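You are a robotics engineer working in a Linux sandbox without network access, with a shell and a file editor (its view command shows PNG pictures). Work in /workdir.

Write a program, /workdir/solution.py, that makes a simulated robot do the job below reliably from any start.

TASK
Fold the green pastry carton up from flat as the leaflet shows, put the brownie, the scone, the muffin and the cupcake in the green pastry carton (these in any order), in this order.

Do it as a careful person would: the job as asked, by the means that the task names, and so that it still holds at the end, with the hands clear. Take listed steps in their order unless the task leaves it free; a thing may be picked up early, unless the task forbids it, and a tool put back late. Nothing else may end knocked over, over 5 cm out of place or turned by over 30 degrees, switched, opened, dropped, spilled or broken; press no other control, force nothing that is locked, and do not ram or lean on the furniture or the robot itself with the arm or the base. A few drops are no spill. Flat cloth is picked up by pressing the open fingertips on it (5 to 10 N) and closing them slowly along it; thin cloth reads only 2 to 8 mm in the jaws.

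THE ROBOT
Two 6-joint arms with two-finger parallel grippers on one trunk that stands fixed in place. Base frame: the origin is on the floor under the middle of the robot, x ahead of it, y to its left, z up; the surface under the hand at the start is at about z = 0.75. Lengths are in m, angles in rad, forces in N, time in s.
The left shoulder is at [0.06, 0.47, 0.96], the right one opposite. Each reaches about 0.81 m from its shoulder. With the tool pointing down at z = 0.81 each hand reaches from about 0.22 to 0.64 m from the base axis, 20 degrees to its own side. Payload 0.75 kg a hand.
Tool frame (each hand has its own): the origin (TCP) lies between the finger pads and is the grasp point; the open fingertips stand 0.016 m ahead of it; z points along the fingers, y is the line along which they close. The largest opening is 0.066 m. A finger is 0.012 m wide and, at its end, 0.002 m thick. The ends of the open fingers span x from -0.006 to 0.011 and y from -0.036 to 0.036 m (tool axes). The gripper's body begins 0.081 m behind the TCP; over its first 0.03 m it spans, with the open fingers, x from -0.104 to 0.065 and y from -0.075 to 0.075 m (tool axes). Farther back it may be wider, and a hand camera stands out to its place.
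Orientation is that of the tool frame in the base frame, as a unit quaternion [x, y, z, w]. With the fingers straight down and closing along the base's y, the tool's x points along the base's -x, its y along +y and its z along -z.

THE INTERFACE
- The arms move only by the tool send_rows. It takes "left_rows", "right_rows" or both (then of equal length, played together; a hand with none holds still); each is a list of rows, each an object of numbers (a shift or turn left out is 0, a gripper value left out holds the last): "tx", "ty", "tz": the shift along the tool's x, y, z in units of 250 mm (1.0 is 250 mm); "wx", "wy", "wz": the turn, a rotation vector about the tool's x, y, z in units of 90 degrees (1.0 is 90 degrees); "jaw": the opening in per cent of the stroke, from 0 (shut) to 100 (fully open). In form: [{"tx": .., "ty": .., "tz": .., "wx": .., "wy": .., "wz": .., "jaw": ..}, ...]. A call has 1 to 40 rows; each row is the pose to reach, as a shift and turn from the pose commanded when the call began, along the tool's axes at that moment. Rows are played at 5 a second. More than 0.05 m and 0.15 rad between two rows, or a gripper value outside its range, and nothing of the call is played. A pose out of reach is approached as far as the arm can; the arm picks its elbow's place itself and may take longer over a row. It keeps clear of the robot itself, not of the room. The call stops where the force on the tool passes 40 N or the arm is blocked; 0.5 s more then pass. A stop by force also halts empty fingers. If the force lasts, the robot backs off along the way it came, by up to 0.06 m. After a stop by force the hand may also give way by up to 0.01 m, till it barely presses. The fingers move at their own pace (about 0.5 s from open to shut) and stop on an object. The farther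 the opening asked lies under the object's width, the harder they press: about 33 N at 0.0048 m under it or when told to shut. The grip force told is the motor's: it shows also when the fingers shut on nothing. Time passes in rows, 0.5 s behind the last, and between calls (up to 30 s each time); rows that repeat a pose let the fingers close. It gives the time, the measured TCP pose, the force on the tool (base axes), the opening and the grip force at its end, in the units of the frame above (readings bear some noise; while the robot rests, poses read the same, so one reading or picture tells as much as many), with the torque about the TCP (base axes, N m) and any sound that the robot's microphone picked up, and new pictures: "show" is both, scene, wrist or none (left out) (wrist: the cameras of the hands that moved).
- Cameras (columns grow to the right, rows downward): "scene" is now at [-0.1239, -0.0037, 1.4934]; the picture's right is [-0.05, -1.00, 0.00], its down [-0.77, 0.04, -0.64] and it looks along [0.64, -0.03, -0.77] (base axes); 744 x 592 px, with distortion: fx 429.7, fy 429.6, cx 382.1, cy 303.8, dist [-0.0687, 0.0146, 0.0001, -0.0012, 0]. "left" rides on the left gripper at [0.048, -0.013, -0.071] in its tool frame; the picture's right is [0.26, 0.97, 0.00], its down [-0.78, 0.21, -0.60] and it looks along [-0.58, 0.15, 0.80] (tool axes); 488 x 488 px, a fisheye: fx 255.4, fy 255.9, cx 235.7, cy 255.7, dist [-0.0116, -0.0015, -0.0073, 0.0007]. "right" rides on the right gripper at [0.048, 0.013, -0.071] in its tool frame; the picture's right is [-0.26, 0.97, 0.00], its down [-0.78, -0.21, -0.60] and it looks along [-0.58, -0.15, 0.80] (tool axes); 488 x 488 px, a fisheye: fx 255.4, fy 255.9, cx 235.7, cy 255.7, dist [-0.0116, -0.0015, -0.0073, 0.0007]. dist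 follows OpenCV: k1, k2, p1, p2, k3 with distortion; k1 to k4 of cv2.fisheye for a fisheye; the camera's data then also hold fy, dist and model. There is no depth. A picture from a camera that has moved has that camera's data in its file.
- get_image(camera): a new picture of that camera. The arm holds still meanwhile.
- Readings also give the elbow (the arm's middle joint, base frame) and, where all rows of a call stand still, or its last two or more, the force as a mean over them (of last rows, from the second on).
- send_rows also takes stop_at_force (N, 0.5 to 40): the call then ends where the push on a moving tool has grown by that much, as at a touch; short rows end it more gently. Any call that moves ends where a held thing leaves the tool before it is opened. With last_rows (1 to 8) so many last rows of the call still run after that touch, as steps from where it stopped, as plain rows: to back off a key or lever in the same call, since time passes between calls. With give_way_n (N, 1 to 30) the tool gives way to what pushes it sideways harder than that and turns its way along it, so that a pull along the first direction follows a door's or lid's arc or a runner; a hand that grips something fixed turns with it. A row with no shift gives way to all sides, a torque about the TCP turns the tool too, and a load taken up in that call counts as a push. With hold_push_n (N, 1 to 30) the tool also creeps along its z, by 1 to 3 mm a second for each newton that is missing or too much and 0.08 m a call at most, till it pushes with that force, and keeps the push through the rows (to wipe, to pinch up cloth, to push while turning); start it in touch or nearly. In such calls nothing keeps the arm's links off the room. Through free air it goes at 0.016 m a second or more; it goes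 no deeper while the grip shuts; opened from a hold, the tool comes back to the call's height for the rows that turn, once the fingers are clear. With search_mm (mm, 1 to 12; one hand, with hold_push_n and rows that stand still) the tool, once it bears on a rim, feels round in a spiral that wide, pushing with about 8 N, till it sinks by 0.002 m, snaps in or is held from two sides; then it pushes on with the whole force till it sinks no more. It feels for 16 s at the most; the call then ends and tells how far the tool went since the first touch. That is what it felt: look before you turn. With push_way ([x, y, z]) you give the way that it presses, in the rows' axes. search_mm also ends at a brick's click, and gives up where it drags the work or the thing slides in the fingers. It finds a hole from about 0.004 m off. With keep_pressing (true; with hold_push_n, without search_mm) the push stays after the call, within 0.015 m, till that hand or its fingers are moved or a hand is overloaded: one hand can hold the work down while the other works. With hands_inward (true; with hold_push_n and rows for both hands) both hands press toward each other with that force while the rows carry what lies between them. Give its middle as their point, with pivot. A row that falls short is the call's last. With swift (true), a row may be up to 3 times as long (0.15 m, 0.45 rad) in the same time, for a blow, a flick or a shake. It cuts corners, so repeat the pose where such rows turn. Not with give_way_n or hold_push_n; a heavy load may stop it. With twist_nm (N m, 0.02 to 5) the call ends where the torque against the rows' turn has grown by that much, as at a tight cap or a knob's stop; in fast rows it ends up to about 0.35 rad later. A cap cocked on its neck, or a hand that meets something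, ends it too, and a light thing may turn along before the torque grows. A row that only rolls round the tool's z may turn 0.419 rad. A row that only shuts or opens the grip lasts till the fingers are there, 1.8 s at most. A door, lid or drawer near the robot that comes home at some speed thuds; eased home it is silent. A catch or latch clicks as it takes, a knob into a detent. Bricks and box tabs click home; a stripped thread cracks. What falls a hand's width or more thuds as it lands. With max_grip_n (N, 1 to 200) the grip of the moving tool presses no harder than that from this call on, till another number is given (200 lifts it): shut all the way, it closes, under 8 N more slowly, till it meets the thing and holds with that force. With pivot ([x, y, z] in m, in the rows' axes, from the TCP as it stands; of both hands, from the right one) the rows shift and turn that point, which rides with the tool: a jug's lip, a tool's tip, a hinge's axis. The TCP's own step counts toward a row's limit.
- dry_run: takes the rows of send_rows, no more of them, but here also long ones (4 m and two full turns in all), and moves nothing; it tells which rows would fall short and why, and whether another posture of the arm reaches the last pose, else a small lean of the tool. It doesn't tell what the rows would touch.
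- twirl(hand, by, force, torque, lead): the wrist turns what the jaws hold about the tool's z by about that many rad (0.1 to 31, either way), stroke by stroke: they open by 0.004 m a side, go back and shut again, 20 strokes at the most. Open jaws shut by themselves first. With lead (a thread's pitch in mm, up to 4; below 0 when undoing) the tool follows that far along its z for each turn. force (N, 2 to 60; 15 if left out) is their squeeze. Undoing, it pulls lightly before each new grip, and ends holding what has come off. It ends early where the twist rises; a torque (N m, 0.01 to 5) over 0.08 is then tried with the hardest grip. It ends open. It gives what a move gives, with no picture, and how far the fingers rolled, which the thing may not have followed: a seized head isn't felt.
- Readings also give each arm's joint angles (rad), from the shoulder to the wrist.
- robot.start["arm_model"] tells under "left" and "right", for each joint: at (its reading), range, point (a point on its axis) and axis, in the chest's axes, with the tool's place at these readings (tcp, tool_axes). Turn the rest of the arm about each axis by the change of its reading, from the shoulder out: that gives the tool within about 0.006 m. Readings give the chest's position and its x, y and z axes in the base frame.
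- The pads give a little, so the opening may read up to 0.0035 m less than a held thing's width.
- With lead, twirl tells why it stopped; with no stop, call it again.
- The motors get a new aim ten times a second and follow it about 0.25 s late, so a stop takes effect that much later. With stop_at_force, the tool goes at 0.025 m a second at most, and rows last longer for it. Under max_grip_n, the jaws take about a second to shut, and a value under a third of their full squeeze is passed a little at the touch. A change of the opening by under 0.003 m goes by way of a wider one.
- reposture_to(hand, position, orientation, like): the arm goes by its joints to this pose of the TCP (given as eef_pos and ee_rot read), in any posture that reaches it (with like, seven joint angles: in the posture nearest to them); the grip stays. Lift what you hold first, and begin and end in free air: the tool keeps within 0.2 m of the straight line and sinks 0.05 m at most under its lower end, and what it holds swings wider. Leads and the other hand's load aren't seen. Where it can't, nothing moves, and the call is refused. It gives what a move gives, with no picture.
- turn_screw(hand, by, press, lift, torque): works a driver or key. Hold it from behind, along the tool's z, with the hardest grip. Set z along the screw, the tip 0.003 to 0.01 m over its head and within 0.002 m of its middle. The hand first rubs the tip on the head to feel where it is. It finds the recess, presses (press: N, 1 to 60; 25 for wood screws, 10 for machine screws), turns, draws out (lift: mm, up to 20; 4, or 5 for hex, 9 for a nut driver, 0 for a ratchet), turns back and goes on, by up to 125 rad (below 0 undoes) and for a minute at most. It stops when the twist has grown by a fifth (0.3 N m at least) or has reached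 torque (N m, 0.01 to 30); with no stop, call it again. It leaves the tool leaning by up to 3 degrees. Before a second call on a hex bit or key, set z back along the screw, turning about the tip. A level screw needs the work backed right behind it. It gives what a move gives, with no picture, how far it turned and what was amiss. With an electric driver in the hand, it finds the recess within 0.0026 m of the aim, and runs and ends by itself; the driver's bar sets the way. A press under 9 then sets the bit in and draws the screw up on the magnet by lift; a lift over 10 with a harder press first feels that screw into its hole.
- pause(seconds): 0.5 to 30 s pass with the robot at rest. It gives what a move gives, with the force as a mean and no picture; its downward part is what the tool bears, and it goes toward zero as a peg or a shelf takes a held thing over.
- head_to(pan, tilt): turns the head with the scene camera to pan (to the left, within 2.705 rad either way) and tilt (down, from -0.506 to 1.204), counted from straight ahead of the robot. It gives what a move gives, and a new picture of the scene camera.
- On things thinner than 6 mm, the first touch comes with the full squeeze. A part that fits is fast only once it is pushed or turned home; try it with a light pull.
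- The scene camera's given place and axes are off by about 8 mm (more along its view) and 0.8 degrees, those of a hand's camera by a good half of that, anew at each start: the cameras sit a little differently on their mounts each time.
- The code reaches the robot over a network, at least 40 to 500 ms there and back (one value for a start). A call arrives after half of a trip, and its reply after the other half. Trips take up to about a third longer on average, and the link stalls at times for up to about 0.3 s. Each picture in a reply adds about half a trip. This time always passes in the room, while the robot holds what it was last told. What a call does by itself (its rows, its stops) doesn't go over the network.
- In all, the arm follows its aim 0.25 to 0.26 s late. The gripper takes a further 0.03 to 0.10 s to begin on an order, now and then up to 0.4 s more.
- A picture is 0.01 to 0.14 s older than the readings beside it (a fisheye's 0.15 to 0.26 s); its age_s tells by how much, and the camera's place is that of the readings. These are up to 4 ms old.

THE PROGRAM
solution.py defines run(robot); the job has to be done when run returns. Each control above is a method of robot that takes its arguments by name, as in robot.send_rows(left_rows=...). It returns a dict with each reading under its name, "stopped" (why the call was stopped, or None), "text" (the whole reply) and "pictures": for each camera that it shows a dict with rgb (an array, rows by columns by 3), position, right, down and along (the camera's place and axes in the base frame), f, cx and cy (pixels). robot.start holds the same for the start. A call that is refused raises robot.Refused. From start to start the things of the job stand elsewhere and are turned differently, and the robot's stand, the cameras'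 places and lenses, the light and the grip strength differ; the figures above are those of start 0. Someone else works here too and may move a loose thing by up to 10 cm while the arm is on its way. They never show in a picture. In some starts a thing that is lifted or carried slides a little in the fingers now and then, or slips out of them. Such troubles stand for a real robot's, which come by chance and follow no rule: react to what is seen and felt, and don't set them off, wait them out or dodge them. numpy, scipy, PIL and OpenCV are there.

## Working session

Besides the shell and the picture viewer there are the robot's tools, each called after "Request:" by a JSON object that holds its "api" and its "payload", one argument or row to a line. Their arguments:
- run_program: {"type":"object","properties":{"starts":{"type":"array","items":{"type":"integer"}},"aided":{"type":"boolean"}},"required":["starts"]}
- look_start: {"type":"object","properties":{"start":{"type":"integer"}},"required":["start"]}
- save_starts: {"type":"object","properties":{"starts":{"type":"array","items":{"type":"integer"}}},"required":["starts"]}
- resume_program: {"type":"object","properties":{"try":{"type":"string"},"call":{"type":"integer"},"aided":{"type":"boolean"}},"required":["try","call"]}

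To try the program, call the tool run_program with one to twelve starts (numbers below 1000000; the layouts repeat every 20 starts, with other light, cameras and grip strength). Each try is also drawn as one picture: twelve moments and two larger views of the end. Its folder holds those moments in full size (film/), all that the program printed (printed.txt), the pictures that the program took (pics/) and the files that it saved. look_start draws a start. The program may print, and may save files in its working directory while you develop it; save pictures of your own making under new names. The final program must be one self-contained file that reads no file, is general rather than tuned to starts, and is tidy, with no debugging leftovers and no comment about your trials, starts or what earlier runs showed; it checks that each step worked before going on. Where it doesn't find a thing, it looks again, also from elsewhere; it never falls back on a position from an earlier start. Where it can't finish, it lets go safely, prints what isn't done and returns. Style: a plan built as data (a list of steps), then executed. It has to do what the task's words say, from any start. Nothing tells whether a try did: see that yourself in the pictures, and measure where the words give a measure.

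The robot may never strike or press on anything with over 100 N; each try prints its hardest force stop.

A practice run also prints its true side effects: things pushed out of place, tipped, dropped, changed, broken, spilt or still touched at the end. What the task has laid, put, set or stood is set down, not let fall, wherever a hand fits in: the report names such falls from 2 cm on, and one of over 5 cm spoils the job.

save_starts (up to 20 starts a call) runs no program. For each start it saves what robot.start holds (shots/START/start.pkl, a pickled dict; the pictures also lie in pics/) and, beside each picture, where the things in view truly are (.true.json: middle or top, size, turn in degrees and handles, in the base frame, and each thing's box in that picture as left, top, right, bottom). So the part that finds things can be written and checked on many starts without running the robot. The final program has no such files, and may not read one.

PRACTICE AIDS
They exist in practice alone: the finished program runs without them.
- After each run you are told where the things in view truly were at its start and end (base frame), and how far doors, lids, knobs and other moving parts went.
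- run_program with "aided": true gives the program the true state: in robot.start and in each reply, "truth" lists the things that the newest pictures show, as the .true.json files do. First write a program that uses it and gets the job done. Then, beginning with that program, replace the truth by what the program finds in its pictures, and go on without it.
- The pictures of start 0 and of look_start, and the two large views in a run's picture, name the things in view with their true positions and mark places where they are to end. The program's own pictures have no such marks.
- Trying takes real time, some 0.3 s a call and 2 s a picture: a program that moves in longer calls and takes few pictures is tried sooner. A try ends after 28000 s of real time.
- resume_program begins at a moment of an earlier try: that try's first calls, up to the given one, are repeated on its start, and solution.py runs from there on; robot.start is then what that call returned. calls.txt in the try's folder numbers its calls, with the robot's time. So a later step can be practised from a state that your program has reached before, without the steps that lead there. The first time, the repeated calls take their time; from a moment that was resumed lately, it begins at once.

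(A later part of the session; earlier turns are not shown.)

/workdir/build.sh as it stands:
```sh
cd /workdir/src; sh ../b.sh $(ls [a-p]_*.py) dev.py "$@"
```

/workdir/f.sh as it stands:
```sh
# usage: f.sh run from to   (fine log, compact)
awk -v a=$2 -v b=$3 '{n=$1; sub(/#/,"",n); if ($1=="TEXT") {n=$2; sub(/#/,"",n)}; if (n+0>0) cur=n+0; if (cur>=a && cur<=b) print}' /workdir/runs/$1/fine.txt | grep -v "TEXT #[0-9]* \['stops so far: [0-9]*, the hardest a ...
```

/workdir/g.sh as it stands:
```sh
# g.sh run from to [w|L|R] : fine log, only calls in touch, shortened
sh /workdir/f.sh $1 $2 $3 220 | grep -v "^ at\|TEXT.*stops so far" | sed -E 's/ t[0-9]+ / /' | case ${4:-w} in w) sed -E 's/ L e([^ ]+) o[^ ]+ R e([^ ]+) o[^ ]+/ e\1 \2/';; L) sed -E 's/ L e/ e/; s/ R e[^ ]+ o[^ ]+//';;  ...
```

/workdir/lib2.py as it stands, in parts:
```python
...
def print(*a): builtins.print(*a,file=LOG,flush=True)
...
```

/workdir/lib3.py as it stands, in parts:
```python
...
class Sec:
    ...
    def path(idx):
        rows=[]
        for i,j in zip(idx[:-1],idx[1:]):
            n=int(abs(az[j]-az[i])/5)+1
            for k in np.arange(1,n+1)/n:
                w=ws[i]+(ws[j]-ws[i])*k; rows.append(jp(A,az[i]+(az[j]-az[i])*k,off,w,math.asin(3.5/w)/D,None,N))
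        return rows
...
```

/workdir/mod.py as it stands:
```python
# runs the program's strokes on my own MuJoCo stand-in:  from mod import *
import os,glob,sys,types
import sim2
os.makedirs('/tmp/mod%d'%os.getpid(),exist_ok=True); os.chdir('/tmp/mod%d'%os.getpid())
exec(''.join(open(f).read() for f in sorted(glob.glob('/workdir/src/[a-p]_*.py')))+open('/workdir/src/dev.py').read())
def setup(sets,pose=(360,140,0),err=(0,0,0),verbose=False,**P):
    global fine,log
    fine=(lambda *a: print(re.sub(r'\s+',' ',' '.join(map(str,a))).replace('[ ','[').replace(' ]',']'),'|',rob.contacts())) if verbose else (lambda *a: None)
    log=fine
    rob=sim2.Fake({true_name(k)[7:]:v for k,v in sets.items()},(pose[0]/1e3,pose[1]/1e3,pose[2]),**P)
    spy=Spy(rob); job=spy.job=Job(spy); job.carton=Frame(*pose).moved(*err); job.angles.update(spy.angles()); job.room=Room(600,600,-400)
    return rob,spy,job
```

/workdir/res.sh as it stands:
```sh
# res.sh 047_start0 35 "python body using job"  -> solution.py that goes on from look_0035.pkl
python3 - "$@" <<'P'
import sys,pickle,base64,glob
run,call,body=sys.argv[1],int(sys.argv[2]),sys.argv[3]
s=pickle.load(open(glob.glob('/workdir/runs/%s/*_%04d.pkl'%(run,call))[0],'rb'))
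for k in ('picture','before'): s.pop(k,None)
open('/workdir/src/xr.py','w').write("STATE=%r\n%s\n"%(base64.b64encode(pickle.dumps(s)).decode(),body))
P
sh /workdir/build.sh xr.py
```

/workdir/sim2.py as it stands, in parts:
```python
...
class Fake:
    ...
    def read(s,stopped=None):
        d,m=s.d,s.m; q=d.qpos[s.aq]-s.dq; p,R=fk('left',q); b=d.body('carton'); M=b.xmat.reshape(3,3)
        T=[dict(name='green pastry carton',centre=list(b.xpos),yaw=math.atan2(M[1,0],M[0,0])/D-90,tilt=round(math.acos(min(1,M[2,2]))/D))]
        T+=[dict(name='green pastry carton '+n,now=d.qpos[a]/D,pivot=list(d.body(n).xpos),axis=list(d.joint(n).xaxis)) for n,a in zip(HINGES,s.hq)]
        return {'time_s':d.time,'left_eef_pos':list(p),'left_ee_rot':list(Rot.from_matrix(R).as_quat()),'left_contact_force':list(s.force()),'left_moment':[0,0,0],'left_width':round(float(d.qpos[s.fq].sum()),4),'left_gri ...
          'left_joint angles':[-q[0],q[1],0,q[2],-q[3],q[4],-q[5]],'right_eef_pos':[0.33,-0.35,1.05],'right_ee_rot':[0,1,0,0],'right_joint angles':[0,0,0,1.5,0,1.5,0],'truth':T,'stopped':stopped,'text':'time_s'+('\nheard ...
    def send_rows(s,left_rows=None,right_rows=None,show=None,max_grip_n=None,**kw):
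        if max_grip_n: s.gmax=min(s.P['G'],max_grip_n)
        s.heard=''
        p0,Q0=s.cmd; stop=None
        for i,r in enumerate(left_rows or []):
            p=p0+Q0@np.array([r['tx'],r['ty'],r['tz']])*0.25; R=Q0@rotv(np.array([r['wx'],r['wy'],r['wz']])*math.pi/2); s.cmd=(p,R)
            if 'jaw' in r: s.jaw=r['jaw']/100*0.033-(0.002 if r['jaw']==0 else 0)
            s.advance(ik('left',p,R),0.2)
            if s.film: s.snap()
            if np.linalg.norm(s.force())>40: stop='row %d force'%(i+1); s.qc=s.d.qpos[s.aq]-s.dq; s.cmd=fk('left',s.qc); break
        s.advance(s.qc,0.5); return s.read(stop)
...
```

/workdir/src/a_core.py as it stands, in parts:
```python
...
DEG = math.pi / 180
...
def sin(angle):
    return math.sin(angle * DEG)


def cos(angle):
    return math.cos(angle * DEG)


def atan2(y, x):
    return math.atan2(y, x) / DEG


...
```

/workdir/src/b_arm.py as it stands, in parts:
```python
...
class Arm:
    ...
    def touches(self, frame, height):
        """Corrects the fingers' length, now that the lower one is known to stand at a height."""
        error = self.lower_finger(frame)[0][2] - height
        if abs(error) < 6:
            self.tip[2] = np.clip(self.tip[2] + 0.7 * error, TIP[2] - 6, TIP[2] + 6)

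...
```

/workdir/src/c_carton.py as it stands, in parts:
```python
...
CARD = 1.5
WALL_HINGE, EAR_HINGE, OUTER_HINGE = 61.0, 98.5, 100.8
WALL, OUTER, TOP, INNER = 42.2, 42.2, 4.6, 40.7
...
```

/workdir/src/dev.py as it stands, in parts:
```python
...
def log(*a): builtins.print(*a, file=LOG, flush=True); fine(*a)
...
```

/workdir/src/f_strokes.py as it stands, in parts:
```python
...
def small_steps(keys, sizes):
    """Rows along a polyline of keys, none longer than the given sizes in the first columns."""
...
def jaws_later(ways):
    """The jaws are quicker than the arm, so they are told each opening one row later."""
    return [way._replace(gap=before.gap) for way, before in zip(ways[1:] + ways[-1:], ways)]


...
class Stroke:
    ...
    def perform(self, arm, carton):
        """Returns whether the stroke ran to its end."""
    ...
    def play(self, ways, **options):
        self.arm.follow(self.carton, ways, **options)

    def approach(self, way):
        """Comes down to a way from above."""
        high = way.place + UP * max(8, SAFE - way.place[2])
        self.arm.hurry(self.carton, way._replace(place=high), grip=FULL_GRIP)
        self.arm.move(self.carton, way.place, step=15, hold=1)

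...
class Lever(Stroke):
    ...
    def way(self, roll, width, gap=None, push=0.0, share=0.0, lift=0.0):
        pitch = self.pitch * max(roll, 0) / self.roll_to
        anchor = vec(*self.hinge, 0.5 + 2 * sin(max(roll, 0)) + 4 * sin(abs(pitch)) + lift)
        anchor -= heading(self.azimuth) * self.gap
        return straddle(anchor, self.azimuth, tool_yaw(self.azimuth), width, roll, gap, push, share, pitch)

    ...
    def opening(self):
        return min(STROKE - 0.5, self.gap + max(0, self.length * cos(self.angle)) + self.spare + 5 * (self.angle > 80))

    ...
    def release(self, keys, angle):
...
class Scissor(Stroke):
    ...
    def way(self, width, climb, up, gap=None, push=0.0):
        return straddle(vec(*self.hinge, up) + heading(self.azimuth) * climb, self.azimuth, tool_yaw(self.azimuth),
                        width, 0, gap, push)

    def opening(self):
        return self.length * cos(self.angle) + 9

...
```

```bash
cd /workdir; cat runs/050_start0/log.txt | cut -c1-130; sh g.sh 050_start0 253 272 R | cut -c1-125
```

```text
r-1.5 s0.5 N16 G5 wait4: zA 1.7 zB 0.1 | w 60.8 g6.8 -> w 58.4 g0.0 ? R e78/80 o-0/1/1
r-1.5 s0.5 N16 G5 wait4: zA 0.9 zB -0.7 | w 61.7 g6.6 -> w 61.1 g5.4 ? R e75/83 o-0/8/8
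r-2.5 s0.5 N16 G5 wait4: zA 1.3 zB -1.0 | w 60.3 g4.1 -> w 59.5 g5.8 ? R e75/82 o-0/7/7
r-2.5 s0.5 N16 G5 wait4: zA 1.1 zB -1.9 | w 56.9 g6.2 -> w 55.6 g1.7 ? R e78/80 o-0/7/7
r-1.5 s0.8 N16 G5 wait4: zA 0.8 zB -0.9 | w 59.3 g6.4 -> w 57.7 g0.1 ? R e79/80 o-0/1/1
r-1.5 s0.5 N10 G5 wait4: zA 1.2 zB -0.6 | w 61.4 g3.8 -> w 54.0 g0.2 ? R e78/81 o-0/1/1
r-1.5 s0.5 N16 G9 wait4: zA 1.7 zB -0.0 | w 61.7 g9.4 -> w 57.8 g5.9 ? R e75/80 o-0/8/7
r-2.5 s0.7 N16 G9 wait4: zA 1.3 zB -1.2 | w 59.5 g8.1 -> w 53.6 g0.0 ? R e77/80 o-0/1/0
r-1.5 s0.5 N16 G3 wait4: zA 1.3 zB -0.2 | w 61.0 g4.7 -> w 54.9 g0.1 /? R e77/82 o0/1/1
r-0.7 s0.5 N16 G5 wait4: zA 1.3 zB 0.5 | w 62.1 g6.8 -> w 60.6 g5.9 ? R e76/83 o-0/7/7
 #253 n7 [-0.7 -192.2 86.2] [-0.6 -126.4 88.3] w65.8 g0 F-9,14,0 W 70/86 e75/80 o0/0/-0 c0,0,0
 #254 n7 [-0.1 -193.5 10.8] [0.1 -127.8 12.6] w65.8 g0 F-1,-1,3 W 70/86 e75/80 o0/0/-0 c0,0,0
 #255 n7 [0.3 -193.1 0.1] [0 -127.2 1.7] w65.9 g1 F-3,6,20 W 70/86 e75/80 o-0/1/-0 c0,0,0
 #256 n4 [-1 -187.9 -1.3] [-1.2 -127.1 0.4] w60.8 g7 F-3,4,17 W 70/86 e75/80 o-0/1/0 c0,0,0
 #257 n6 [-2.4 -186.6 8.4] [-2.7 -128.7 1.2] w58.4 g0 F2,-5,16 W 71/86 e78/80 o-0/1/1 c0,0,0
r-1.5 s0.5 N16 G5 wait4: zA 1.7 zB 0.1 | w 60.8 g6.8 -> w 58.4 g0.0 ? R e78/80 o-0/1/1
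 #258 n4 [-1.7 -191.6 7.6] [-2 -126.3 7.7] w65.3 g0 F-7,12,4 W 71/86 e75/80 o-0/1/1 c1,2,-0
 #259 n7 [-2.1 -189.9 -0.7] [-2.1 -124.2 0.9] w65.7 g1 F4,-5,21 W 71/86 e75/80 o-0/1/1 c1,2,-0
 #260 n4 [-2.2 -185.5 -1.1] [-2.1 -123.8 0.8] w61.7 g7 F1,-3,18 W 71/86 e75/80 o-0/2/1 c1,2,-0
 #261 n6 [-1.9 -184.4 8.1] [-1.8 -123.7 0.8] w61.1 g5 F3,-6,16 W 71/86 e75/83 o-0/8/8 c1,2,-0
r-1.5 s0.5 N16 G5 wait4: zA 0.9 zB -0.7 | w 61.7 g6.6 -> w 61.1 g5.4 ? R e75/83 o-0/8/8
 #262 n4 [-2.2 -189.4 7.1] [-2 -123.4 6.6] w66.0 g0 F-6,14,2 W 71/86 e75/80 o-0/1/0 c1,3,-0
 #263 n7 [-1.9 -190.3 -1] [-1.7 -125.1 1.3] w65.3 g0 F-3,6,20 W 71/86 e75/80 o-0/1/0 c1,3,-0
 #264 n4 [-2.1 -186.8 -0.6] [-1.9 -126.5 1.4] w60.3 g4 F5,-10,17 W 71/86 e75/80 o-0/1/0 c1,1,-0
 #265 n6 [-1.4 -185.8 10.1] [-1.4 -126.8 2.2] w59.5 g6 F-2,-1,15 W 71/86 e75/82 o-0/7/7 c1,1,-0
r-2.5 s0.5 N16 G5 wait4: zA 1.3 zB -1.0 | w 60.3 g4.1 -> w 59.5 g5.8 ? R e75/82 o-0/7/7
 #266 n4 [-2.7 -191.6 8.6] [-2.4 -125.6 8.4] w66.0 g0 F-7,13,3 W 71/86 e75/80 o-0/0/0 c1,3,-0
 #267 n7 [-1.4 -189.3 -1.9] [-1.2 -124.5 1.1] w64.9 g0 F-6,13,21 W 71/86 e75/80 o-0/0/0 c1,3,-0
 #268 n4 [-2.2 -186.3 -0.9] [-2 -129.4 1.2] w56.9 g6 F5,-10,16 W 71/86 e75/80 o-0/1/0 c1,2,-0
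 #269 n6 [-3.4 -184.2 8.8] [-3 -129.1 1.6] w55.6 g2 F4,-11,12 W 72/86 e78/80 o-0/7/7 c3,3,-1
r-2.5 s0.5 N16 G5 wait4: zA 1.1 zB -1.9 | w 56.9 g6.2 -> w 55.6 g1.7 ? R e78/80 o-0/7/7
 #270 n4 [-2.8 -189.2 7.7] [-2.3 -123.5 7.7] w65.7 g0 F-6,12,3 W 72/86 e75/80 o-0/1/0 c3,8,-2
 #271 n7 [-4.2 -185.4 -0.9] [-1.8 -120.2 0.8] w65.3 g0 F2,-8,18 W 72/86 e75/80 o-0/1/0 c3,8,-2
 #272 n4 [-4.8 -179.7 -1.3] [-2.4 -120.5 0.7] w59.3 g6 F5,-11,15 W 72/86 e75/80 o-0/1/0 c3,8,-2
```

```bash
cd /workdir
cat > /tmp/e2.py <<'E'
@dataclass
class Knuckle(Lever):
    """Stands the inner wall up, then pushes just above its root, so that the narrow top folds too."""
    PART = 2
    PATH = ((10, 88, 3), (25, 86, 4.5), (45, 80, 5.5), (65, 76, 6.5), (82, 72, 7.5))
    GRIP = 12

    def run(self):
        width, roll = self.opening(), 3
        self.approach(self.way(roll, width, lift=self.hover))
        self.play([self.way(roll, width, lift=z) for z in np.linspace(self.hover, 0.5, 2 + int(self.hover / 9))[1:]]
                  + [self.way(roll, width, None, self.push * k) for k in (0.3, 0.7, 1, 1)])
        self.arm.touches(self.carton, 1.3)
        widths = np.arange(width - 3.4, self.gap + 5, -3.4)
        self.play(jaws_later([self.way(roll, w, None, self.push) for w in [width, *widths]]) + [self.way(roll, widths[-1], None, self.push)])
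        self.play([self.way(roll, w, self.gap - 5, self.push) for w in np.linspace(widths[-1], self.gap + 1, 4).tolist() + [self.gap + 1] * 2], grip=4)
        gap = self.arm.width - CARD / 2
        keys = []
        for top, inner, radius in self.PATH:
            out = gap + TOP * (cos(top) - 1) + radius * cos(top + inner) + CARD / 2 * sin(top + inner)
            up = TOP * sin(top) + radius * sin(top + inner) - CARD / 2 * (1 + cos(top + inner))
            keys.append((atan2(up, out), math.hypot(out, up)))
        log('gap', gap, np.array(keys).T)
        ways = [self.way(r, w - gap + self.gap, keys[-1][1] - 1.5, self.push + 2) for r, w in small_steps([(roll, gap + 0.75)] + keys, (2.5, 1.5))]
        ways += ways[-1:]
        for first in range(0, len(ways), self.PART):
            self.play(ways[first:first + self.PART], grip=self.GRIP)
        self.release([(keys[-1][0], self.arm.width, 7)], 150)
E
cat > /tmp/t4.py <<'E'
import sys; sys.path.insert(0,'/workdir')
from mod import *
import mod
exec(open('/tmp/e2.py').read(), mod.__dict__)
sets={('wall',1):80/0.92,('wall',-1):80/0.92,('top',-1):2,('inner',-1):41/0.92}
sets.update({('ear',a,b):78/0.92 for a in (1,-1) for b in (1,-1)})
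rob,spy,job=setup(sets,pose=(340,200,0),verbose=True,mt=0.4,mu=0.65)
job.perform(mod.Knuckle((0,-(OUTER_HINGE+OUTER+TOP)),-90,28,42,41,25,push=17,spare=5)); print(rob.cap[-3:]/DEG)
E
python3 /tmp/t4.py | sed -E 's/ W [^ ]+ L e[^ ]+ o[^ ]+ R//' | cut -c1-190
```

```text
 #0 t0 Lever(0,-148 az-90 gap28 a41 r25 fNone p0) slack -4 | 
 #1 n7 t2 [-0. -184.2 89.5] [-0. -119.6 86.2] w64.7 g0 F0,0,0 e83/83 o-0/2/41 c-0,-0,0 | 
 #2 n4 t3 [0. -184.2 51.9] [-0. -119.6 48.5] w64.7 g0 F0,0,0 e83/83 o-0/2/41 c-0,-0,0 | 
 #3 n10 t6 [-0.6 -184.1 4.8] [-0.5 -119.6 1.5] w64.6 g0 F-0,0,20 e87/88 o-0/2/41 c-0,0,-0 | fin1|router=20.4
 #4 n11 t9 [-0.6 -155.7 3.4] [-0.6 -121.6 1.4] w34.1 g0 F0,-1,12 e84/84 o-0/10/65 c0,1,-0 | fin1|router=11.7 fin-1|rinner=0.9
 #5 n6 t9 [-0.6 -147.5 2.7] [-0.6 -124.4 1.6] w23.1 g1 F-0,-0,1 e82/82 o0/12/70 c0,4,-0 | fin1|router=1.4 fin-1|rinner=0.9
 HALT row 1 force | fin1|router=1.4 fin-1|rinner=0.9
 #6 n4 t11 [-0.7 -175.7 8.9] [-0.8 -124.6 6.4] w51.1 g0 F0,0,0 e82/82 o-0/2/44 c0,15,-0 | 
 #7 n2 t12 [-0.7 -175.8 26.2] [-0.7 -124.8 23.7] w51.1 g0 F0,0,0 e82/82 o-0/2/44 c0,15,-0 | 
 #8 n3 t13 [-0.7 -175.7 92.2] [-0.7 -124.7 89.6] w51.1 g0 F0,0,0 e82/82 o-0/1/44 c0,15,-0 | 
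[ 0.   2.  44.6]
```

```bash
cd /workdir; sed -i "s/if np.linalg.norm(s.force())>40:/if np.linalg.norm(s.force())>s.P.get('stop',90):/" sim2.py; python3 /tmp/t4.py | sed -E 's/ W [^ ]+ L e[^ ]+ o[^ ]+ R//' | cut -c1-190 | tail -n +4
```

```text
 #3 n10 t6 [-0.6 -184.1 4.8] [-0.5 -119.6 1.5] w64.6 g0 F-0,0,20 e87/88 o-0/2/41 c-0,0,-0 | fin1|router=20.4
 #4 n11 t9 [-0.6 -155.7 3.4] [-0.6 -121.6 1.4] w34.1 g0 F0,-1,12 e84/84 o-0/10/65 c0,1,-0 | fin1|router=11.7 fin-1|rinner=0.9
 #5 n6 t10 [-0.6 -147. 2.6] [-0.7 -124. 1.3] w23.1 g0 F-1,0,19 e83/83 o-0/14/73 c0,2,0 | fin1|router=18.7 fin-1|rinner=0.9
gap 22.349999999999998 [[7.9 15.1 21.9 28.2 33.] [22.8 21.8 19.9 17.1 14.3]] | fin1|router=18.7 fin-1|rinner=0.9
 #6 n2 t11 [-0.7 -145.2 4.4] [-0.7 -126.9 1.6] w18.5 g12 F-0,-1,19 e82/83 o0/45/52 c0,2,-0 | fin1|router=20.1 fin-1|rinner=13.5
 #7 n2 t12 [-1.2 -141.9 4.8] [-1.2 -129.6 1.7] w12.7 g0 F0,-4,10 e80/81 o0/34/64 c-0,5,-0 | fin1|router=12.1 fin-1|rinner=4.2
 #8 n2 t13 [-1.2 -141.3 6.1] [-1.2 -129.6 1.9] w12.5 g0 F0,-3,17 e85/85 o0/37/67 c-0,5,-0 | fin1|rfrontear=0.3 fin1|router=16.7 fin-1|rinner=2.6
 #9 n2 t14 [-1.2 -140.6 7.4] [-1.2 -129.4 2.2] w12.3 g0 F1,-6,16 e90/91 o-0/38/71 c-0,5,-0 | fin1|rbackear=0.7 fin1|rfrontear=0.8 fin1|router=15.9 fin-1|rinner=4.7
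 #10 n2 t15 [-1.5 -138.9 8.5] [-1.5 -128.4 2.3] w12.2 g0 F2,-5,14 e96/99 o-0/38/76 c-0,6,-0 | fin1|rbackear=0.6 fin1|rfrontear=1.4 fin1|router=10.3 fin-1|rinner=1.8
 #11 n2 t16 [-1.7 -138. 9.2] [-1.7 -127.7 2.5] w12.3 g0 F2,-5,17 e99/102 o0/42/75 c-0,6,-0 | carton|rbackear=1.2 carton|rfrontear=4.7 lbackear|louter=0.8 fin1|rbackear=2.3 lfrontear|louter=5
 #12 n16 t20 [-1.3 -170.5 95.] [-1.2 -120.6 81.6] w51.7 g0 F0,0,0 e83/83 o-0/18/43 c-1,11,0 | 
[ 0.  19.7 44.6]
```

```bash
cd /workdir; cat > /tmp/e2.py <<'E'
@dataclass
class Knuckle(Lever):
    """Stands the inner wall up, then pushes just above its root, so that the narrow top folds too."""
    PART = 2
    PATH = ((25, 84, 4.5), (45, 80, 5.5), (65, 76, 6.5), (82, 72, 7.5))
    GRIP = 12

    def run(self):
        width, roll = self.opening(), 3
        self.approach(self.way(roll, width, lift=self.hover))
        self.play([self.way(roll, width, lift=z) for z in np.linspace(self.hover, 0.5, 2 + int(self.hover / 9))[1:]]
                  + [self.way(roll, width, None, self.push * k) for k in (0.3, 0.7, 1, 1)])
        self.arm.touches(self.carton, 1.3)
        widths, roll = np.linspace(width, self.gap + 3.5, int((width - self.gap - 3.5) / 3.4) + 1), 9
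        ways = [self.way(np.interp(w, (self.gap + 4, width - 8), (roll, 3)), w, None, self.push) for w in widths]
        ways = jaws_later(ways) + ways[-1:]
        self.play(ways[:5]); self.play(ways[5:])
        for jaw in (self.gap - 3, self.gap - 7):
            self.play([self.way(roll, jaw + 4, jaw, self.push)] * 4, grip=4)
            if self.arm.width > jaw + 0.8:
                break
        width = self.arm.width
        gap = width * cos(roll) - 0.5
        keys = []
        for top, inner, radius in self.PATH:
            out = gap + TOP * (cos(top) - 1) + radius * cos(top + inner) + CARD / 2 * sin(top + inner)
            up = TOP * sin(top) + radius * sin(top + inner) - CARD / 2 * (1 + cos(top + inner))
            keys.append((atan2(up, out), math.hypot(out, up)))
        log('gap', gap, np.array(keys).T)
        self.gap = gap
        ways = [self.way(r, w, keys[-1][1] - 1.5, self.push + 2) for r, w in small_steps([(roll, width)] + keys, (2.5, 1.5))]
        ways += ways[-1:]
        for first in range(0, len(ways), self.PART):
            self.play(ways[first:first + self.PART], grip=self.GRIP if first else 4)
        self.release([(keys[-1][0], self.arm.width, 7)], 150)
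E
python3 /tmp/t4.py | sed -E 's/ W [^ ]+ L e[^ ]+ o[^ ]+ R//' | cut -c1-150 | tail -n +4
sh res.sh 047_start0 299 "$(cat /tmp/e2.py)
def run(robot):
    job = resumed(robot)
    job.perform(Knuckle((0,-(OUTER_HINGE+OUTER+TOP)),-90,27,42,41,25,push=17,spare=5)); job.look(0,-1)"
```

```text
 #3 n10 t6 [-0.6 -184.1 4.8] [-0.5 -119.6 1.5] w64.6 g0 F-0,0,20 e87/88 o-0/2/41 c-0,0,-0 | fin1|router=20.4
 #4 n5 t8 [-0.6 -169.7 6.4] [-0.5 -120.2 1.5] w49.8 g0 F-0,-0,19 e88/89 o0/6/52 c0,0,-0 | fin1|router=18.9
 #5 n6 t9 [-0.7 -152.6 6.6] [-0.7 -121.6 1.6] w31.4 g0 F0,-1,3 e87/88 o0/12/71 c0,1,-0 | fin1|router=3.3 fin-1|rinner=0.8
 #6 n4 t10 [-0.8 -147.2 5.5] [-0.8 -122.6 1.5] w24.9 g0 F-1,-0,17 e85/86 o0/14/76 c0,2,-0 | fin1|router=16.4 fin-1|rinner=1.2
 #7 n4 t12 [-0.8 -145.3 5.2] [-0.8 -123.6 1.6] w22.0 g4 F-1,5,20 e84/85 o0/19/74 c0,2,-0 | fin1|router=19.4 fin-1|rinner=1.1
gap 21.22914349309303 [[15.9 23.2 30. 35.6] [20.8 18.9 16.2 13.3]] | fin1|router=19.4 fin-1|rinner=1.1
 #8 n2 t13 [-0.7 -144.9 6.6] [-0.6 -124.1 1.6] w21.4 g4 F-2,3,23 e88/88 o0/33/65 c0,2,-0 | fin1|router=25.8 fin-1|rinner=6.0
 #9 n2 t14 [-1.2 -140.3 5.6] [-1.1 -129.4 1.8] w11.6 g0 F-2,5,25 e82/82 o0/27/73 c0,9,-0 | fin1|router=24.1 fin-1|rinner=0.9
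 #10 n2 t14 [-1.2 -139.3 6.9] [-1.1 -128.8 2.1] w11.5 g0 F-2,3,23 e87/87 o-0/29/77 c1,9,-0 | fin1|rbackear=0.7 fin1|rfrontear=0.7 fin1|router=20.7 fin
 #11 n2 t15 [-1.2 -137.6 8.] [-1.1 -127.7 2.3] w11.4 g0 F-1,1,20 e93/95 o-0/30/81 c1,10,-1 | fin1|router=18.0 fin-1|rinner=1.3
 #12 n2 t16 [-1.2 -135.6 8.9] [-1. -126.4 2.4] w11.3 g0 F-1,3,22 e102/103 o0/32/84 c1,11,-0 | fin1|rbackear=4.7 fin1|rfrontear=4.7 fin1|router=13.4 fi
 #13 n1 t17 [-1.1 -134.9 9.] [-1. -125.7 2.5] w11.3 g0 F-2,1,19 e103/104 o-0/32/85 c1,12,-0 | fin1|rbackear=2.1 fin1|rfrontear=1.3 fin1|router=15.5 fi
 #14 n15 t21 [0. -169.7 94.1] [0. -126.5 82.5] w44.7 g0 F0,0,0 e83/83 o-0/12/43 c0,13,-0 | 
[ 0.  13.2 44.6]
```

Request:
{"api": "resume_program", "payload": {
  "try": "047_start0",
  "call": 299,
  "aided": true
}}

```text
start 0: the program ran to its end; ended at 799 s after 15 calls; force stops 0; side effects: none; picture: runs/051_start0/film.png
truly, at the start (base frame, m): green pastry carton middle [0.287, 0.125, 0.751], turned -83.0 degrees; brownie middle [0.363, -0.296, 0.767], turned -105.0 degrees; green pastry carton inside top [0.291, 0.126, 0.752], turned -83.0 degrees; scone middle [0.276, -0.274, 0.77], turned -95.0 degrees; muffin middle [0.299, -0.187, 0.776], turned -90.0 degrees; cupcake middle [0.386, -0.209, 0.78], turned -100.0 degrees; sponge middle [0.53, -0.32, 0.766]; green pastry carton right outer wall middle [0.303, 0.004, 0.751], turned to 0.0 degrees (shut 90.0, open 0.0); green pastry carton right wall top middle [0.306, -0.019, 0.751], turned to 0.0 degrees (shut 90.0, open 0.0); green pastry carton right inner wall middle [0.308, -0.041, 0.751], turned to 0.0 degrees (shut 90.0, open 0.0); green pastry carton right front ear middle [0.223, -0.008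, 0.751], turned to 0.0 degrees (shut 90.0, open 0.0); green pastry carton right back ear middle [0.383, 0.012, 0.751], turned to 0.0 degrees (shut 90.0, open 0.0); green pastry carton front wall middle [0.206, 0.115, 0.751], turned to 0.0 degrees (shut 90.0, open 0.0); green pastry carton back wall middle [0.369, 0.136, 0.751], turned to 0.0 degrees (shut 90.0, open 0.0); marker pen middle [0.53, -0.22, 0.759], turned -2.0 degrees; steel platter middle [0.331, -0.242, 0.755], turned -105.0 degrees
truly, at the end (base frame, m): green pastry carton middle [0.351, 0.223, 0.751], turned -93.0 degrees; brownie middle [0.363, -0.296, 0.767], turned -105.0 degrees; green pastry carton inside top [0.355, 0.223, 0.752], turned -93.0 degrees; scone middle [0.276, -0.274, 0.77], turned -95.0 degrees; muffin middle [0.299, -0.187, 0.776], turned -90.0 degrees; cupcake middle [0.386, -0.209, 0.78], turned -100.0 degrees; green pastry carton right front ear middle [0.308, 0.122, 0.772], turned to 79.8 degrees (shut 90.0, open 0.0); green pastry carton right inner wall middle [0.342, 0.071, 0.772], turned to 75.5 degrees (shut 90.0, open 0.0); green pastry carton right back ear middle [0.386, 0.111, 0.775], turned to 63.8 degrees (shut 90.0, open 0.0); green pastry carton right outer wall middle [0.344, 0.101, 0.751], turned to 0.2 degrees (shut 90.0, open 0.0); green pastry carton right wall top middle [0.343, 0.078, 0.751], turned to 3.2 degrees (shut 90.0, open 0.0); green pastry carton front wall middle [0.288, 0.226, 0.772], turned to 86.1 degrees (shut 90.0, open 0.0); green pastry carton back wall middle [0.416, 0.219, 0.772], turned to 78.8 degrees (shut 90.0, open 0.0); order card middle [0.5, 0.05, 0.75], turned -88.0 degrees; green pastry carton left front ear middle [0.319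, 0.33, 0.772], turned to 75.8 degrees (shut 90.0, open 0.0); green pastry carton left back ear middle [0.396, 0.326, 0.775], turned to 74.4 degrees (shut 90.0, open 0.0)
truly, parts that move: green pastry carton right outer wall turns from 90 (shut) to 0 (open) degrees: 0 at the start, -0.3 to 0.2 on the way, 0.2 at the end; green pastry carton right wall top turns from 90 (shut) to 0 (open) degrees: 0 at the start, 0 to 15 on the way, 3.2 at the end; green pastry carton right inner wall turns from 90 (shut) to 0 (open) degrees: 0 at the start, -0.2 to 137 on the way, 75.5 at the end; green pastry carton right front ear turns from 90 (shut) to 0 (open) degrees: 0 at the start, 0 to 118.8 on the way, 79.8 at the end; green pastry carton right back ear turns from 90 (shut) to 0 (open) degrees: 0 at the start, 0 to 78.6 on the way, 63.8 at the end; green pastry carton front wall turns from 90 (shut) to 0 (open) degrees: 0 at the start, 0 to 91.9 on the way, 86.1 at the end; green pastry carton back wall turns from 90 (shut) to 0 (open) degrees: 0 at the start, 0 to 80 on the way, 78.8 at the end; green pastry carton left front ear turns from 90 (shut) to 0 (open) degrees: 76.6 at the start, 75.8 to 76.6 on the way, 75.8 at the end
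```

```bash
cd /workdir; sh g.sh 051_start0 301 315 R | sed -E 's/ W [^ ]+//' | cut -c1-125
```

```text
 #301 n4 [-0.1 -185.6 54.3] [-0.1 -119.7 50.6] w66.0 g0 F-0,-1,3 e62/80 o-0/1/40 c0,0,0
 #302 n10 [0.7 -185.8 5.1] [0.6 -119.9 1.6] w66.0 g0 F2,0,20 e62/87 o-0/1/40 c0,0,0
 #303 n5 [-0 -170.7 5.6] [-0 -122.1 0.8] w48.8 g0 F4,-9,12 e62/89 o-0/6/56 c0,-2,0
 #304 n6 [0.3 -150.2 5.8] [0.7 -121.1 1.3] w29.4 g1 F-2,-2,15 e62/92 o-0/11/84 c1,-1,0
 #305 n4 [0 -147 4.5] [0.3 -123.1 0.8] w24.2 g5 F-2,-1,14 e63/90 o-0/9/114 c1,-1,0
 #306 n4 [-0.2 -147.1 4.6] [0.1 -123.3 0.8] w24.1 g5 F3,-8,12 e64/90 o-0/9/114 c1,-1,0
gap 23.303289008342823 [[14.4 21 26.7 31]
 [22.8 20.8 18 15.1]]
 #307 n2 [-0.2 -146 6.5] [0.4 -123.2 1.2] w23.4 g2 F2,-8,16 e65/94 o-0/10/115 c1,-1,0
 #308 n2 [-1.5 -142.7 7.1] [-0.7 -124.6 1.2] w19.1 g10 F4,-8,15 e72/98 o-0/8/130 c1,-1,0
 #309 n2 [-2 -140.8 7.3] [-1.1 -126 1.1] w16.1 g10 F-0,-6,15 e72/102 o-0/2/137 c1,-1,0
 TEXT #310 ['stopped in row 2 (left hand): the held thing left the tool; the commanded pose is now the measured one']
 #310 n2 [-2.5 -136.9 8] [-1.5 -124.8 1.7] w13.7 g0 F-2,4,-2 e66/88 o-0/6/97 c9,17,-3
 HALT stopped in row 2 (left hand): the held thing left the tool; 
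 #311 n4 [-2.7 -165.8 28.9] [0.5 -128.6 9.5] w42.1 g0 F1,1,-7 e64/80 o0/3/76 c9,20,-3
 #312 n2 [-2.9 -165.9 46.1] [0.4 -128.7 26.6] w42.1 g0 F0,-1,-6 e64/80 o0/3/76 c9,20,-3
 #313 n3 [-4.9 -165.2 111.7] [-1.8 -128.1 92.1] w42.1 g0 F0,0,-6 e64/80 o0/3/76 c9,20,-3
 #314 n10 [19.2 -88.3 118.6] [-46.8 -88.3 117.9] w66.0 g0 F-1,1,-4 e64/80 o0/3/76 c9,20,-3
```

```bash
cd /workdir; cat > /tmp/e2.py <<'E'
@dataclass
class Knuckle(Lever):
    """Stands the inner wall up, then pinches its root and lifts it, so that the narrow top folds too."""
    PART = 2
    # B's rise and its way inward
    PATH = ((0.8, 0.7), (1.6, 1), (2.4, 1.5), (3.2, 2.2), (4, 3), (4.6, 4), (5, 5), (5.3, 6), (5.5, 6.5), (5.5, 6.5))
    GRIP = 12

    def run(self):
        width, roll = self.opening(), 2
        self.approach(self.way(roll, width, lift=self.hover))
        self.play([self.way(roll, width, lift=z) for z in np.linspace(self.hover, 0.5, 2 + int(self.hover / 9))[1:]]
                  + [self.way(roll, width, None, self.push * k) for k in (0.3, 0.7, 1, 1)])
        self.arm.touches(self.carton, 1.3)
        widths, roll = np.linspace(width, self.gap + 3.5, int((width - self.gap - 3.5) / 3.4) + 1), 0
        ways = [self.way(np.interp(w, (self.gap + 4, width - 8), (roll, 2)), w, None, self.push) for w in widths]
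        self.play(jaws_later(ways) + ways[-1:])
        for jaw in (self.gap - 3, self.gap - 7):
            self.play([self.way(roll, jaw + 2, jaw, self.push)] * 4, grip=5)
            if self.arm.width > jaw + 0.8:
                break
        width = self.arm.width
        log('stall', width)
        keys = [(atan2(up, width - inward), math.hypot(up, width - inward)) for up, inward in self.PATH]
        self.gap += max(0, self.gap + 0.7 - width) * 0.0
        ways = [self.way(r, w - 2, keys[-1][1] - 1.5, self.push + 3) for r, w in keys]
        for first in range(0, len(ways), self.PART):
            self.play(ways[first:first + self.PART], grip=self.GRIP)
        self.release([(keys[-1][0], self.arm.width, 7)], 150)
E
python3 /tmp/t4.py | sed -E 's/ W [^ ]+ L e[^ ]+ o[^ ]+ R//' | cut -c1-150 | tail -n +4
sh res.sh 047_start0 299 "$(cat /tmp/e2.py)
def run(robot):
    job = resumed(robot)
    job.perform(Knuckle((0,-(OUTER_HINGE+OUTER+TOP)),-90,27,42,41,25,push=17,spare=5)); job.look(0,-1)"
```

```text
 #3 n10 t6 [-0.6 -184.2 3.7] [-0.5 -119.5 1.5] w64.7 g0 F-0,0,19 e87/87 o-0/2/41 c-0,0,-0 | fin1|router=18.7
 #4 n11 t9 [-0.6 -153.1 1.5] [-0.7 -121.6 1.3] w31.5 g0 F0,-1,18 e83/83 o-0/11/65 c0,1,-0 | fin1|router=17.4 fin-1|rinner=0.8
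 #5 n4 t10 [-0.9 -148.1 1.5] [-0.9 -123.1 1.3] w25.0 g0 F-0,1,13 e82/82 o0/12/68 c-0,3,-0 | fin1|router=13.1
 #6 n4 t11 [-1. -145.1 1.5] [-1. -123.9 1.3] w21.2 g2 F-0,-1,19 e82/82 o-0/14/70 c-0,3,-0 | fin1|router=17.5 fin-1|rinner=2.0
stall 21.2 | fin1|router=17.5 fin-1|rinner=2.0
 #7 n2 t12 [-1.7 -141.9 2.8] [-1.7 -127.7 1.4] w14.3 g1 F-1,2,24 e81/81 o-0/20/69 c-0,6,-0 | fin1|router=23.9 fin-1|rinner=0.8
 #8 n2 t13 [-1.8 -141.7 4.2] [-1.8 -127.7 1.6] w14.3 g1 F1,-6,19 e81/81 o0/24/71 c-0,6,-0 | fin1|router=20.2 fin-1|rinner=7.3
 #9 n2 t14 [-1.9 -141.1 5.7] [-1.9 -127.6 1.8] w14.1 g0 F1,-6,18 e83/84 o0/28/72 c-0,6,-0 | fin1|router=20.1 fin-1|rinner=6.6
 #10 n2 t15 [-2. -140.2 6.7] [-2. -127.2 2.] w13.9 g0 F0,-1,19 e86/87 o-0/28/76 c-1,7,-0 | fin1|router=18.4 fin-1|rinner=1.1
 #11 n2 t16 [-2.2 -139.4 7.] [-2.2 -126.6 2.] w13.8 g0 F0,-3,18 e87/88 o0/28/77 c-1,7,-0 | fin1|router=17.3 fin-1|rinner=1.6
 #12 n16 t20 [-1.4 -170.6 95.] [-1.3 -120.7 81.6] w51.7 g0 F0,0,0 e83/83 o-0/9/43 c-2,14,0 | 
[ 0.  10.3 44.6]
```

Request:
{"api": "resume_program", "payload": {
  "try": "047_start0",
  "call": 299,
  "aided": true
}}

```text
start 0: the program ran to its end; ended at 796 s after 13 calls; force stops 0; side effects: none; picture: runs/052_start0/film.png
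truly, at the start (base frame, m): green pastry carton middle [0.287, 0.125, 0.751], turned -83.0 degrees; brownie middle [0.363, -0.296, 0.767], turned -105.0 degrees; green pastry carton inside top [0.291, 0.126, 0.752], turned -83.0 degrees; scone middle [0.276, -0.274, 0.77], turned -95.0 degrees; muffin middle [0.299, -0.187, 0.776], turned -90.0 degrees; cupcake middle [0.386, -0.209, 0.78], turned -100.0 degrees; sponge middle [0.53, -0.32, 0.766]; green pastry carton right outer wall middle [0.303, 0.004, 0.751], turned to 0.0 degrees (shut 90.0, open 0.0); green pastry carton right wall top middle [0.306, -0.019, 0.751], turned to 0.0 degrees (shut 90.0, open 0.0); green pastry carton right inner wall middle [0.308, -0.041, 0.751], turned to 0.0 degrees (shut 90.0, open 0.0); green pastry carton right front ear middle [0.223, -0.008, 0.751], turned to 0.0 degrees (shut 90.0, open 0.0); green pastry carton right back ear middle [0.383, 0.012, 0.751], turned to 0.0 degrees (shut 90.0, open 0.0); green pastry carton front wall middle [0.206, 0.115, 0.751], turned to 0.0 degrees (shut 90.0, open 0.0); green pastry carton back wall middle [0.369, 0.136, 0.751], turned to 0.0 degrees (shut 90.0, open 0.0); marker pen middle [0.53, -0.22, 0.759], turned -2.0 degrees; steel platter middle [0.331, -0.242, 0.755], turned -105.0 degrees
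truly, at the end (base frame, m): green pastry carton middle [0.344, 0.217, 0.751], turned -90.0 degrees; brownie middle [0.363, -0.296, 0.767], turned -105.0 degrees; green pastry carton inside top [0.348, 0.217, 0.752], turned -90.0 degrees; scone middle [0.276, -0.274, 0.77], turned -95.0 degrees; muffin middle [0.299, -0.187, 0.776], turned -90.0 degrees; cupcake middle [0.386, -0.209, 0.78], turned -100.0 degrees; green pastry carton right front ear middle [0.308, 0.114, 0.772], turned to 79.9 degrees (shut 90.0, open 0.0); green pastry carton right back ear middle [0.385, 0.108, 0.775], turned to 65.3 degrees (shut 90.0, open 0.0); green pastry carton right inner wall middle [0.344, 0.067, 0.774], turned to 41.9 degrees (shut 90.0, open 0.0); green pastry carton right outer wall middle [0.344, 0.095, 0.751], turned to 0.0 degrees (shut 90.0, open 0.0); green pastry carton right wall top middle [0.344, 0.072, 0.753], turned to 39.1 degrees (shut 90.0, open 0.0); green pastry carton front wall middle [0.282, 0.217, 0.772], turned to 86.0 degrees (shut 90.0, open 0.0); green pastry carton back wall middle [0.409, 0.217, 0.772], turned to 79.3 degrees (shut 90.0, open 0.0); order card middle [0.5, 0.05, 0.75], turned -88.0 degrees; green pastry carton left front ear middle [0.308, 0.322, 0.772], turned to 75.8 degrees (shut 90.0, open 0.0); green pastry carton left back ear middle [0.384, 0.322, 0.775], turned to 74.5 degrees (shut 90.0, open 0.0)
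truly, parts that move: green pastry carton right outer wall turns from 90 (shut) to 0 (open) degrees: 0 at the start, -0.1 to 0 on the way, 0 at the end; green pastry carton right wall top turns from 90 (shut) to 0 (open) degrees: 0 at the start, 0 to 75.9 on the way, 39.1 at the end; green pastry carton right inner wall turns from 90 (shut) to 0 (open) degrees: 0 at the start, 0 to 79.5 on the way, 41.9 at the end; green pastry carton right front ear turns from 90 (shut) to 0 (open) degrees: 0 at the start, 0 to 90.8 on the way, 79.9 at the end; green pastry carton right back ear turns from 90 (shut) to 0 (open) degrees: 0 at the start, 0 to 70.7 on the way, 65.3 at the end; green pastry carton front wall turns from 90 (shut) to 0 (open) degrees: 0 at the start, 0 to 86.2 on the way, 86 at the end; green pastry carton back wall turns from 90 (shut) to 0 (open) degrees: 0 at the start, 0 to 79.3 on the way, 79.3 at the end; green pastry carton left front ear turns from 90 (shut) to 0 (open) degrees: 75.8 at the start, 75.8 to 75.8 on the way, 75.8 at the end
```

```bash
cd /workdir; sh g.sh 052_start0 302 315 R | sed -E 's/ W [^ ]+//' | cut -c1-125
```

```text
 #302 n10 [0 -184.9 3.9] [-0.3 -118.9 1.6] w66.0 g0 F-4,7,22 e62/87 o0/1/40 c0,0,0
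 #303 n11 [0.1 -152.8 1.6] [-0.1 -124.5 1.3] w28.3 g1 F-0,-2,16 e62/83 o-0/10/74 c1,-2,0
 #304 n4 [0.3 -148.8 0.8] [-0 -121.9 0.6] w26.9 g6 F2,-5,16 e62/83 o-0/11/80 c1,-1,0
stall 26.9
 #305 n2 [0.3 -147.8 2.8] [0.1 -121.9 1.1] w26.0 g10 F3,-8,18 e62/86 o0/30/67 c1,-1,0
 #306 n2 [0.1 -147.4 4.5] [0.4 -122.6 1.4] w25.0 g10 F2,-9,16 e62/88 o0/46/60 c1,-1,0
 #307 n2 [-0.2 -145.1 5.7] [0.3 -125.2 1.8] w20.3 g6 F3,-11,14 e70/89 o-0/76/52 c1,-0,0
 TEXT #308 ['stopped in row 2 (left hand): the held thing left the tool; the commanded pose is now the measured one']
 #308 n2 [-1 -144.9 6.2] [-0.2 -122.8 1.2] w22.7 g1 F-3,4,0 e71/91 o-0/56/45 c1,2,0
 HALT stopped in row 2 (left hand): the held thing left the tool; 
 #309 n4 [-0.6 -173.7 18.4] [1 -124.5 7] w50.6 g0 F-6,8,3 e65/80 o0/39/42 c2,14,0
 #310 n2 [-0.3 -172.9 32.1] [1.2 -123.5 21.2] w50.6 g0 F1,1,-6 e65/80 o0/39/42 c2,14,0
 #311 n3 [-0.6 -173.1 97] [0.7 -123.8 86] w50.6 g0 F1,-1,-6 e65/80 o0/39/42 c2,14,0
 #312 n9 [22.4 -83.2 111.5] [-43.3 -83.6 111.7] w65.7 g0 F7,-8,-2 e65/80 o0/39/42 c2,14,0
```

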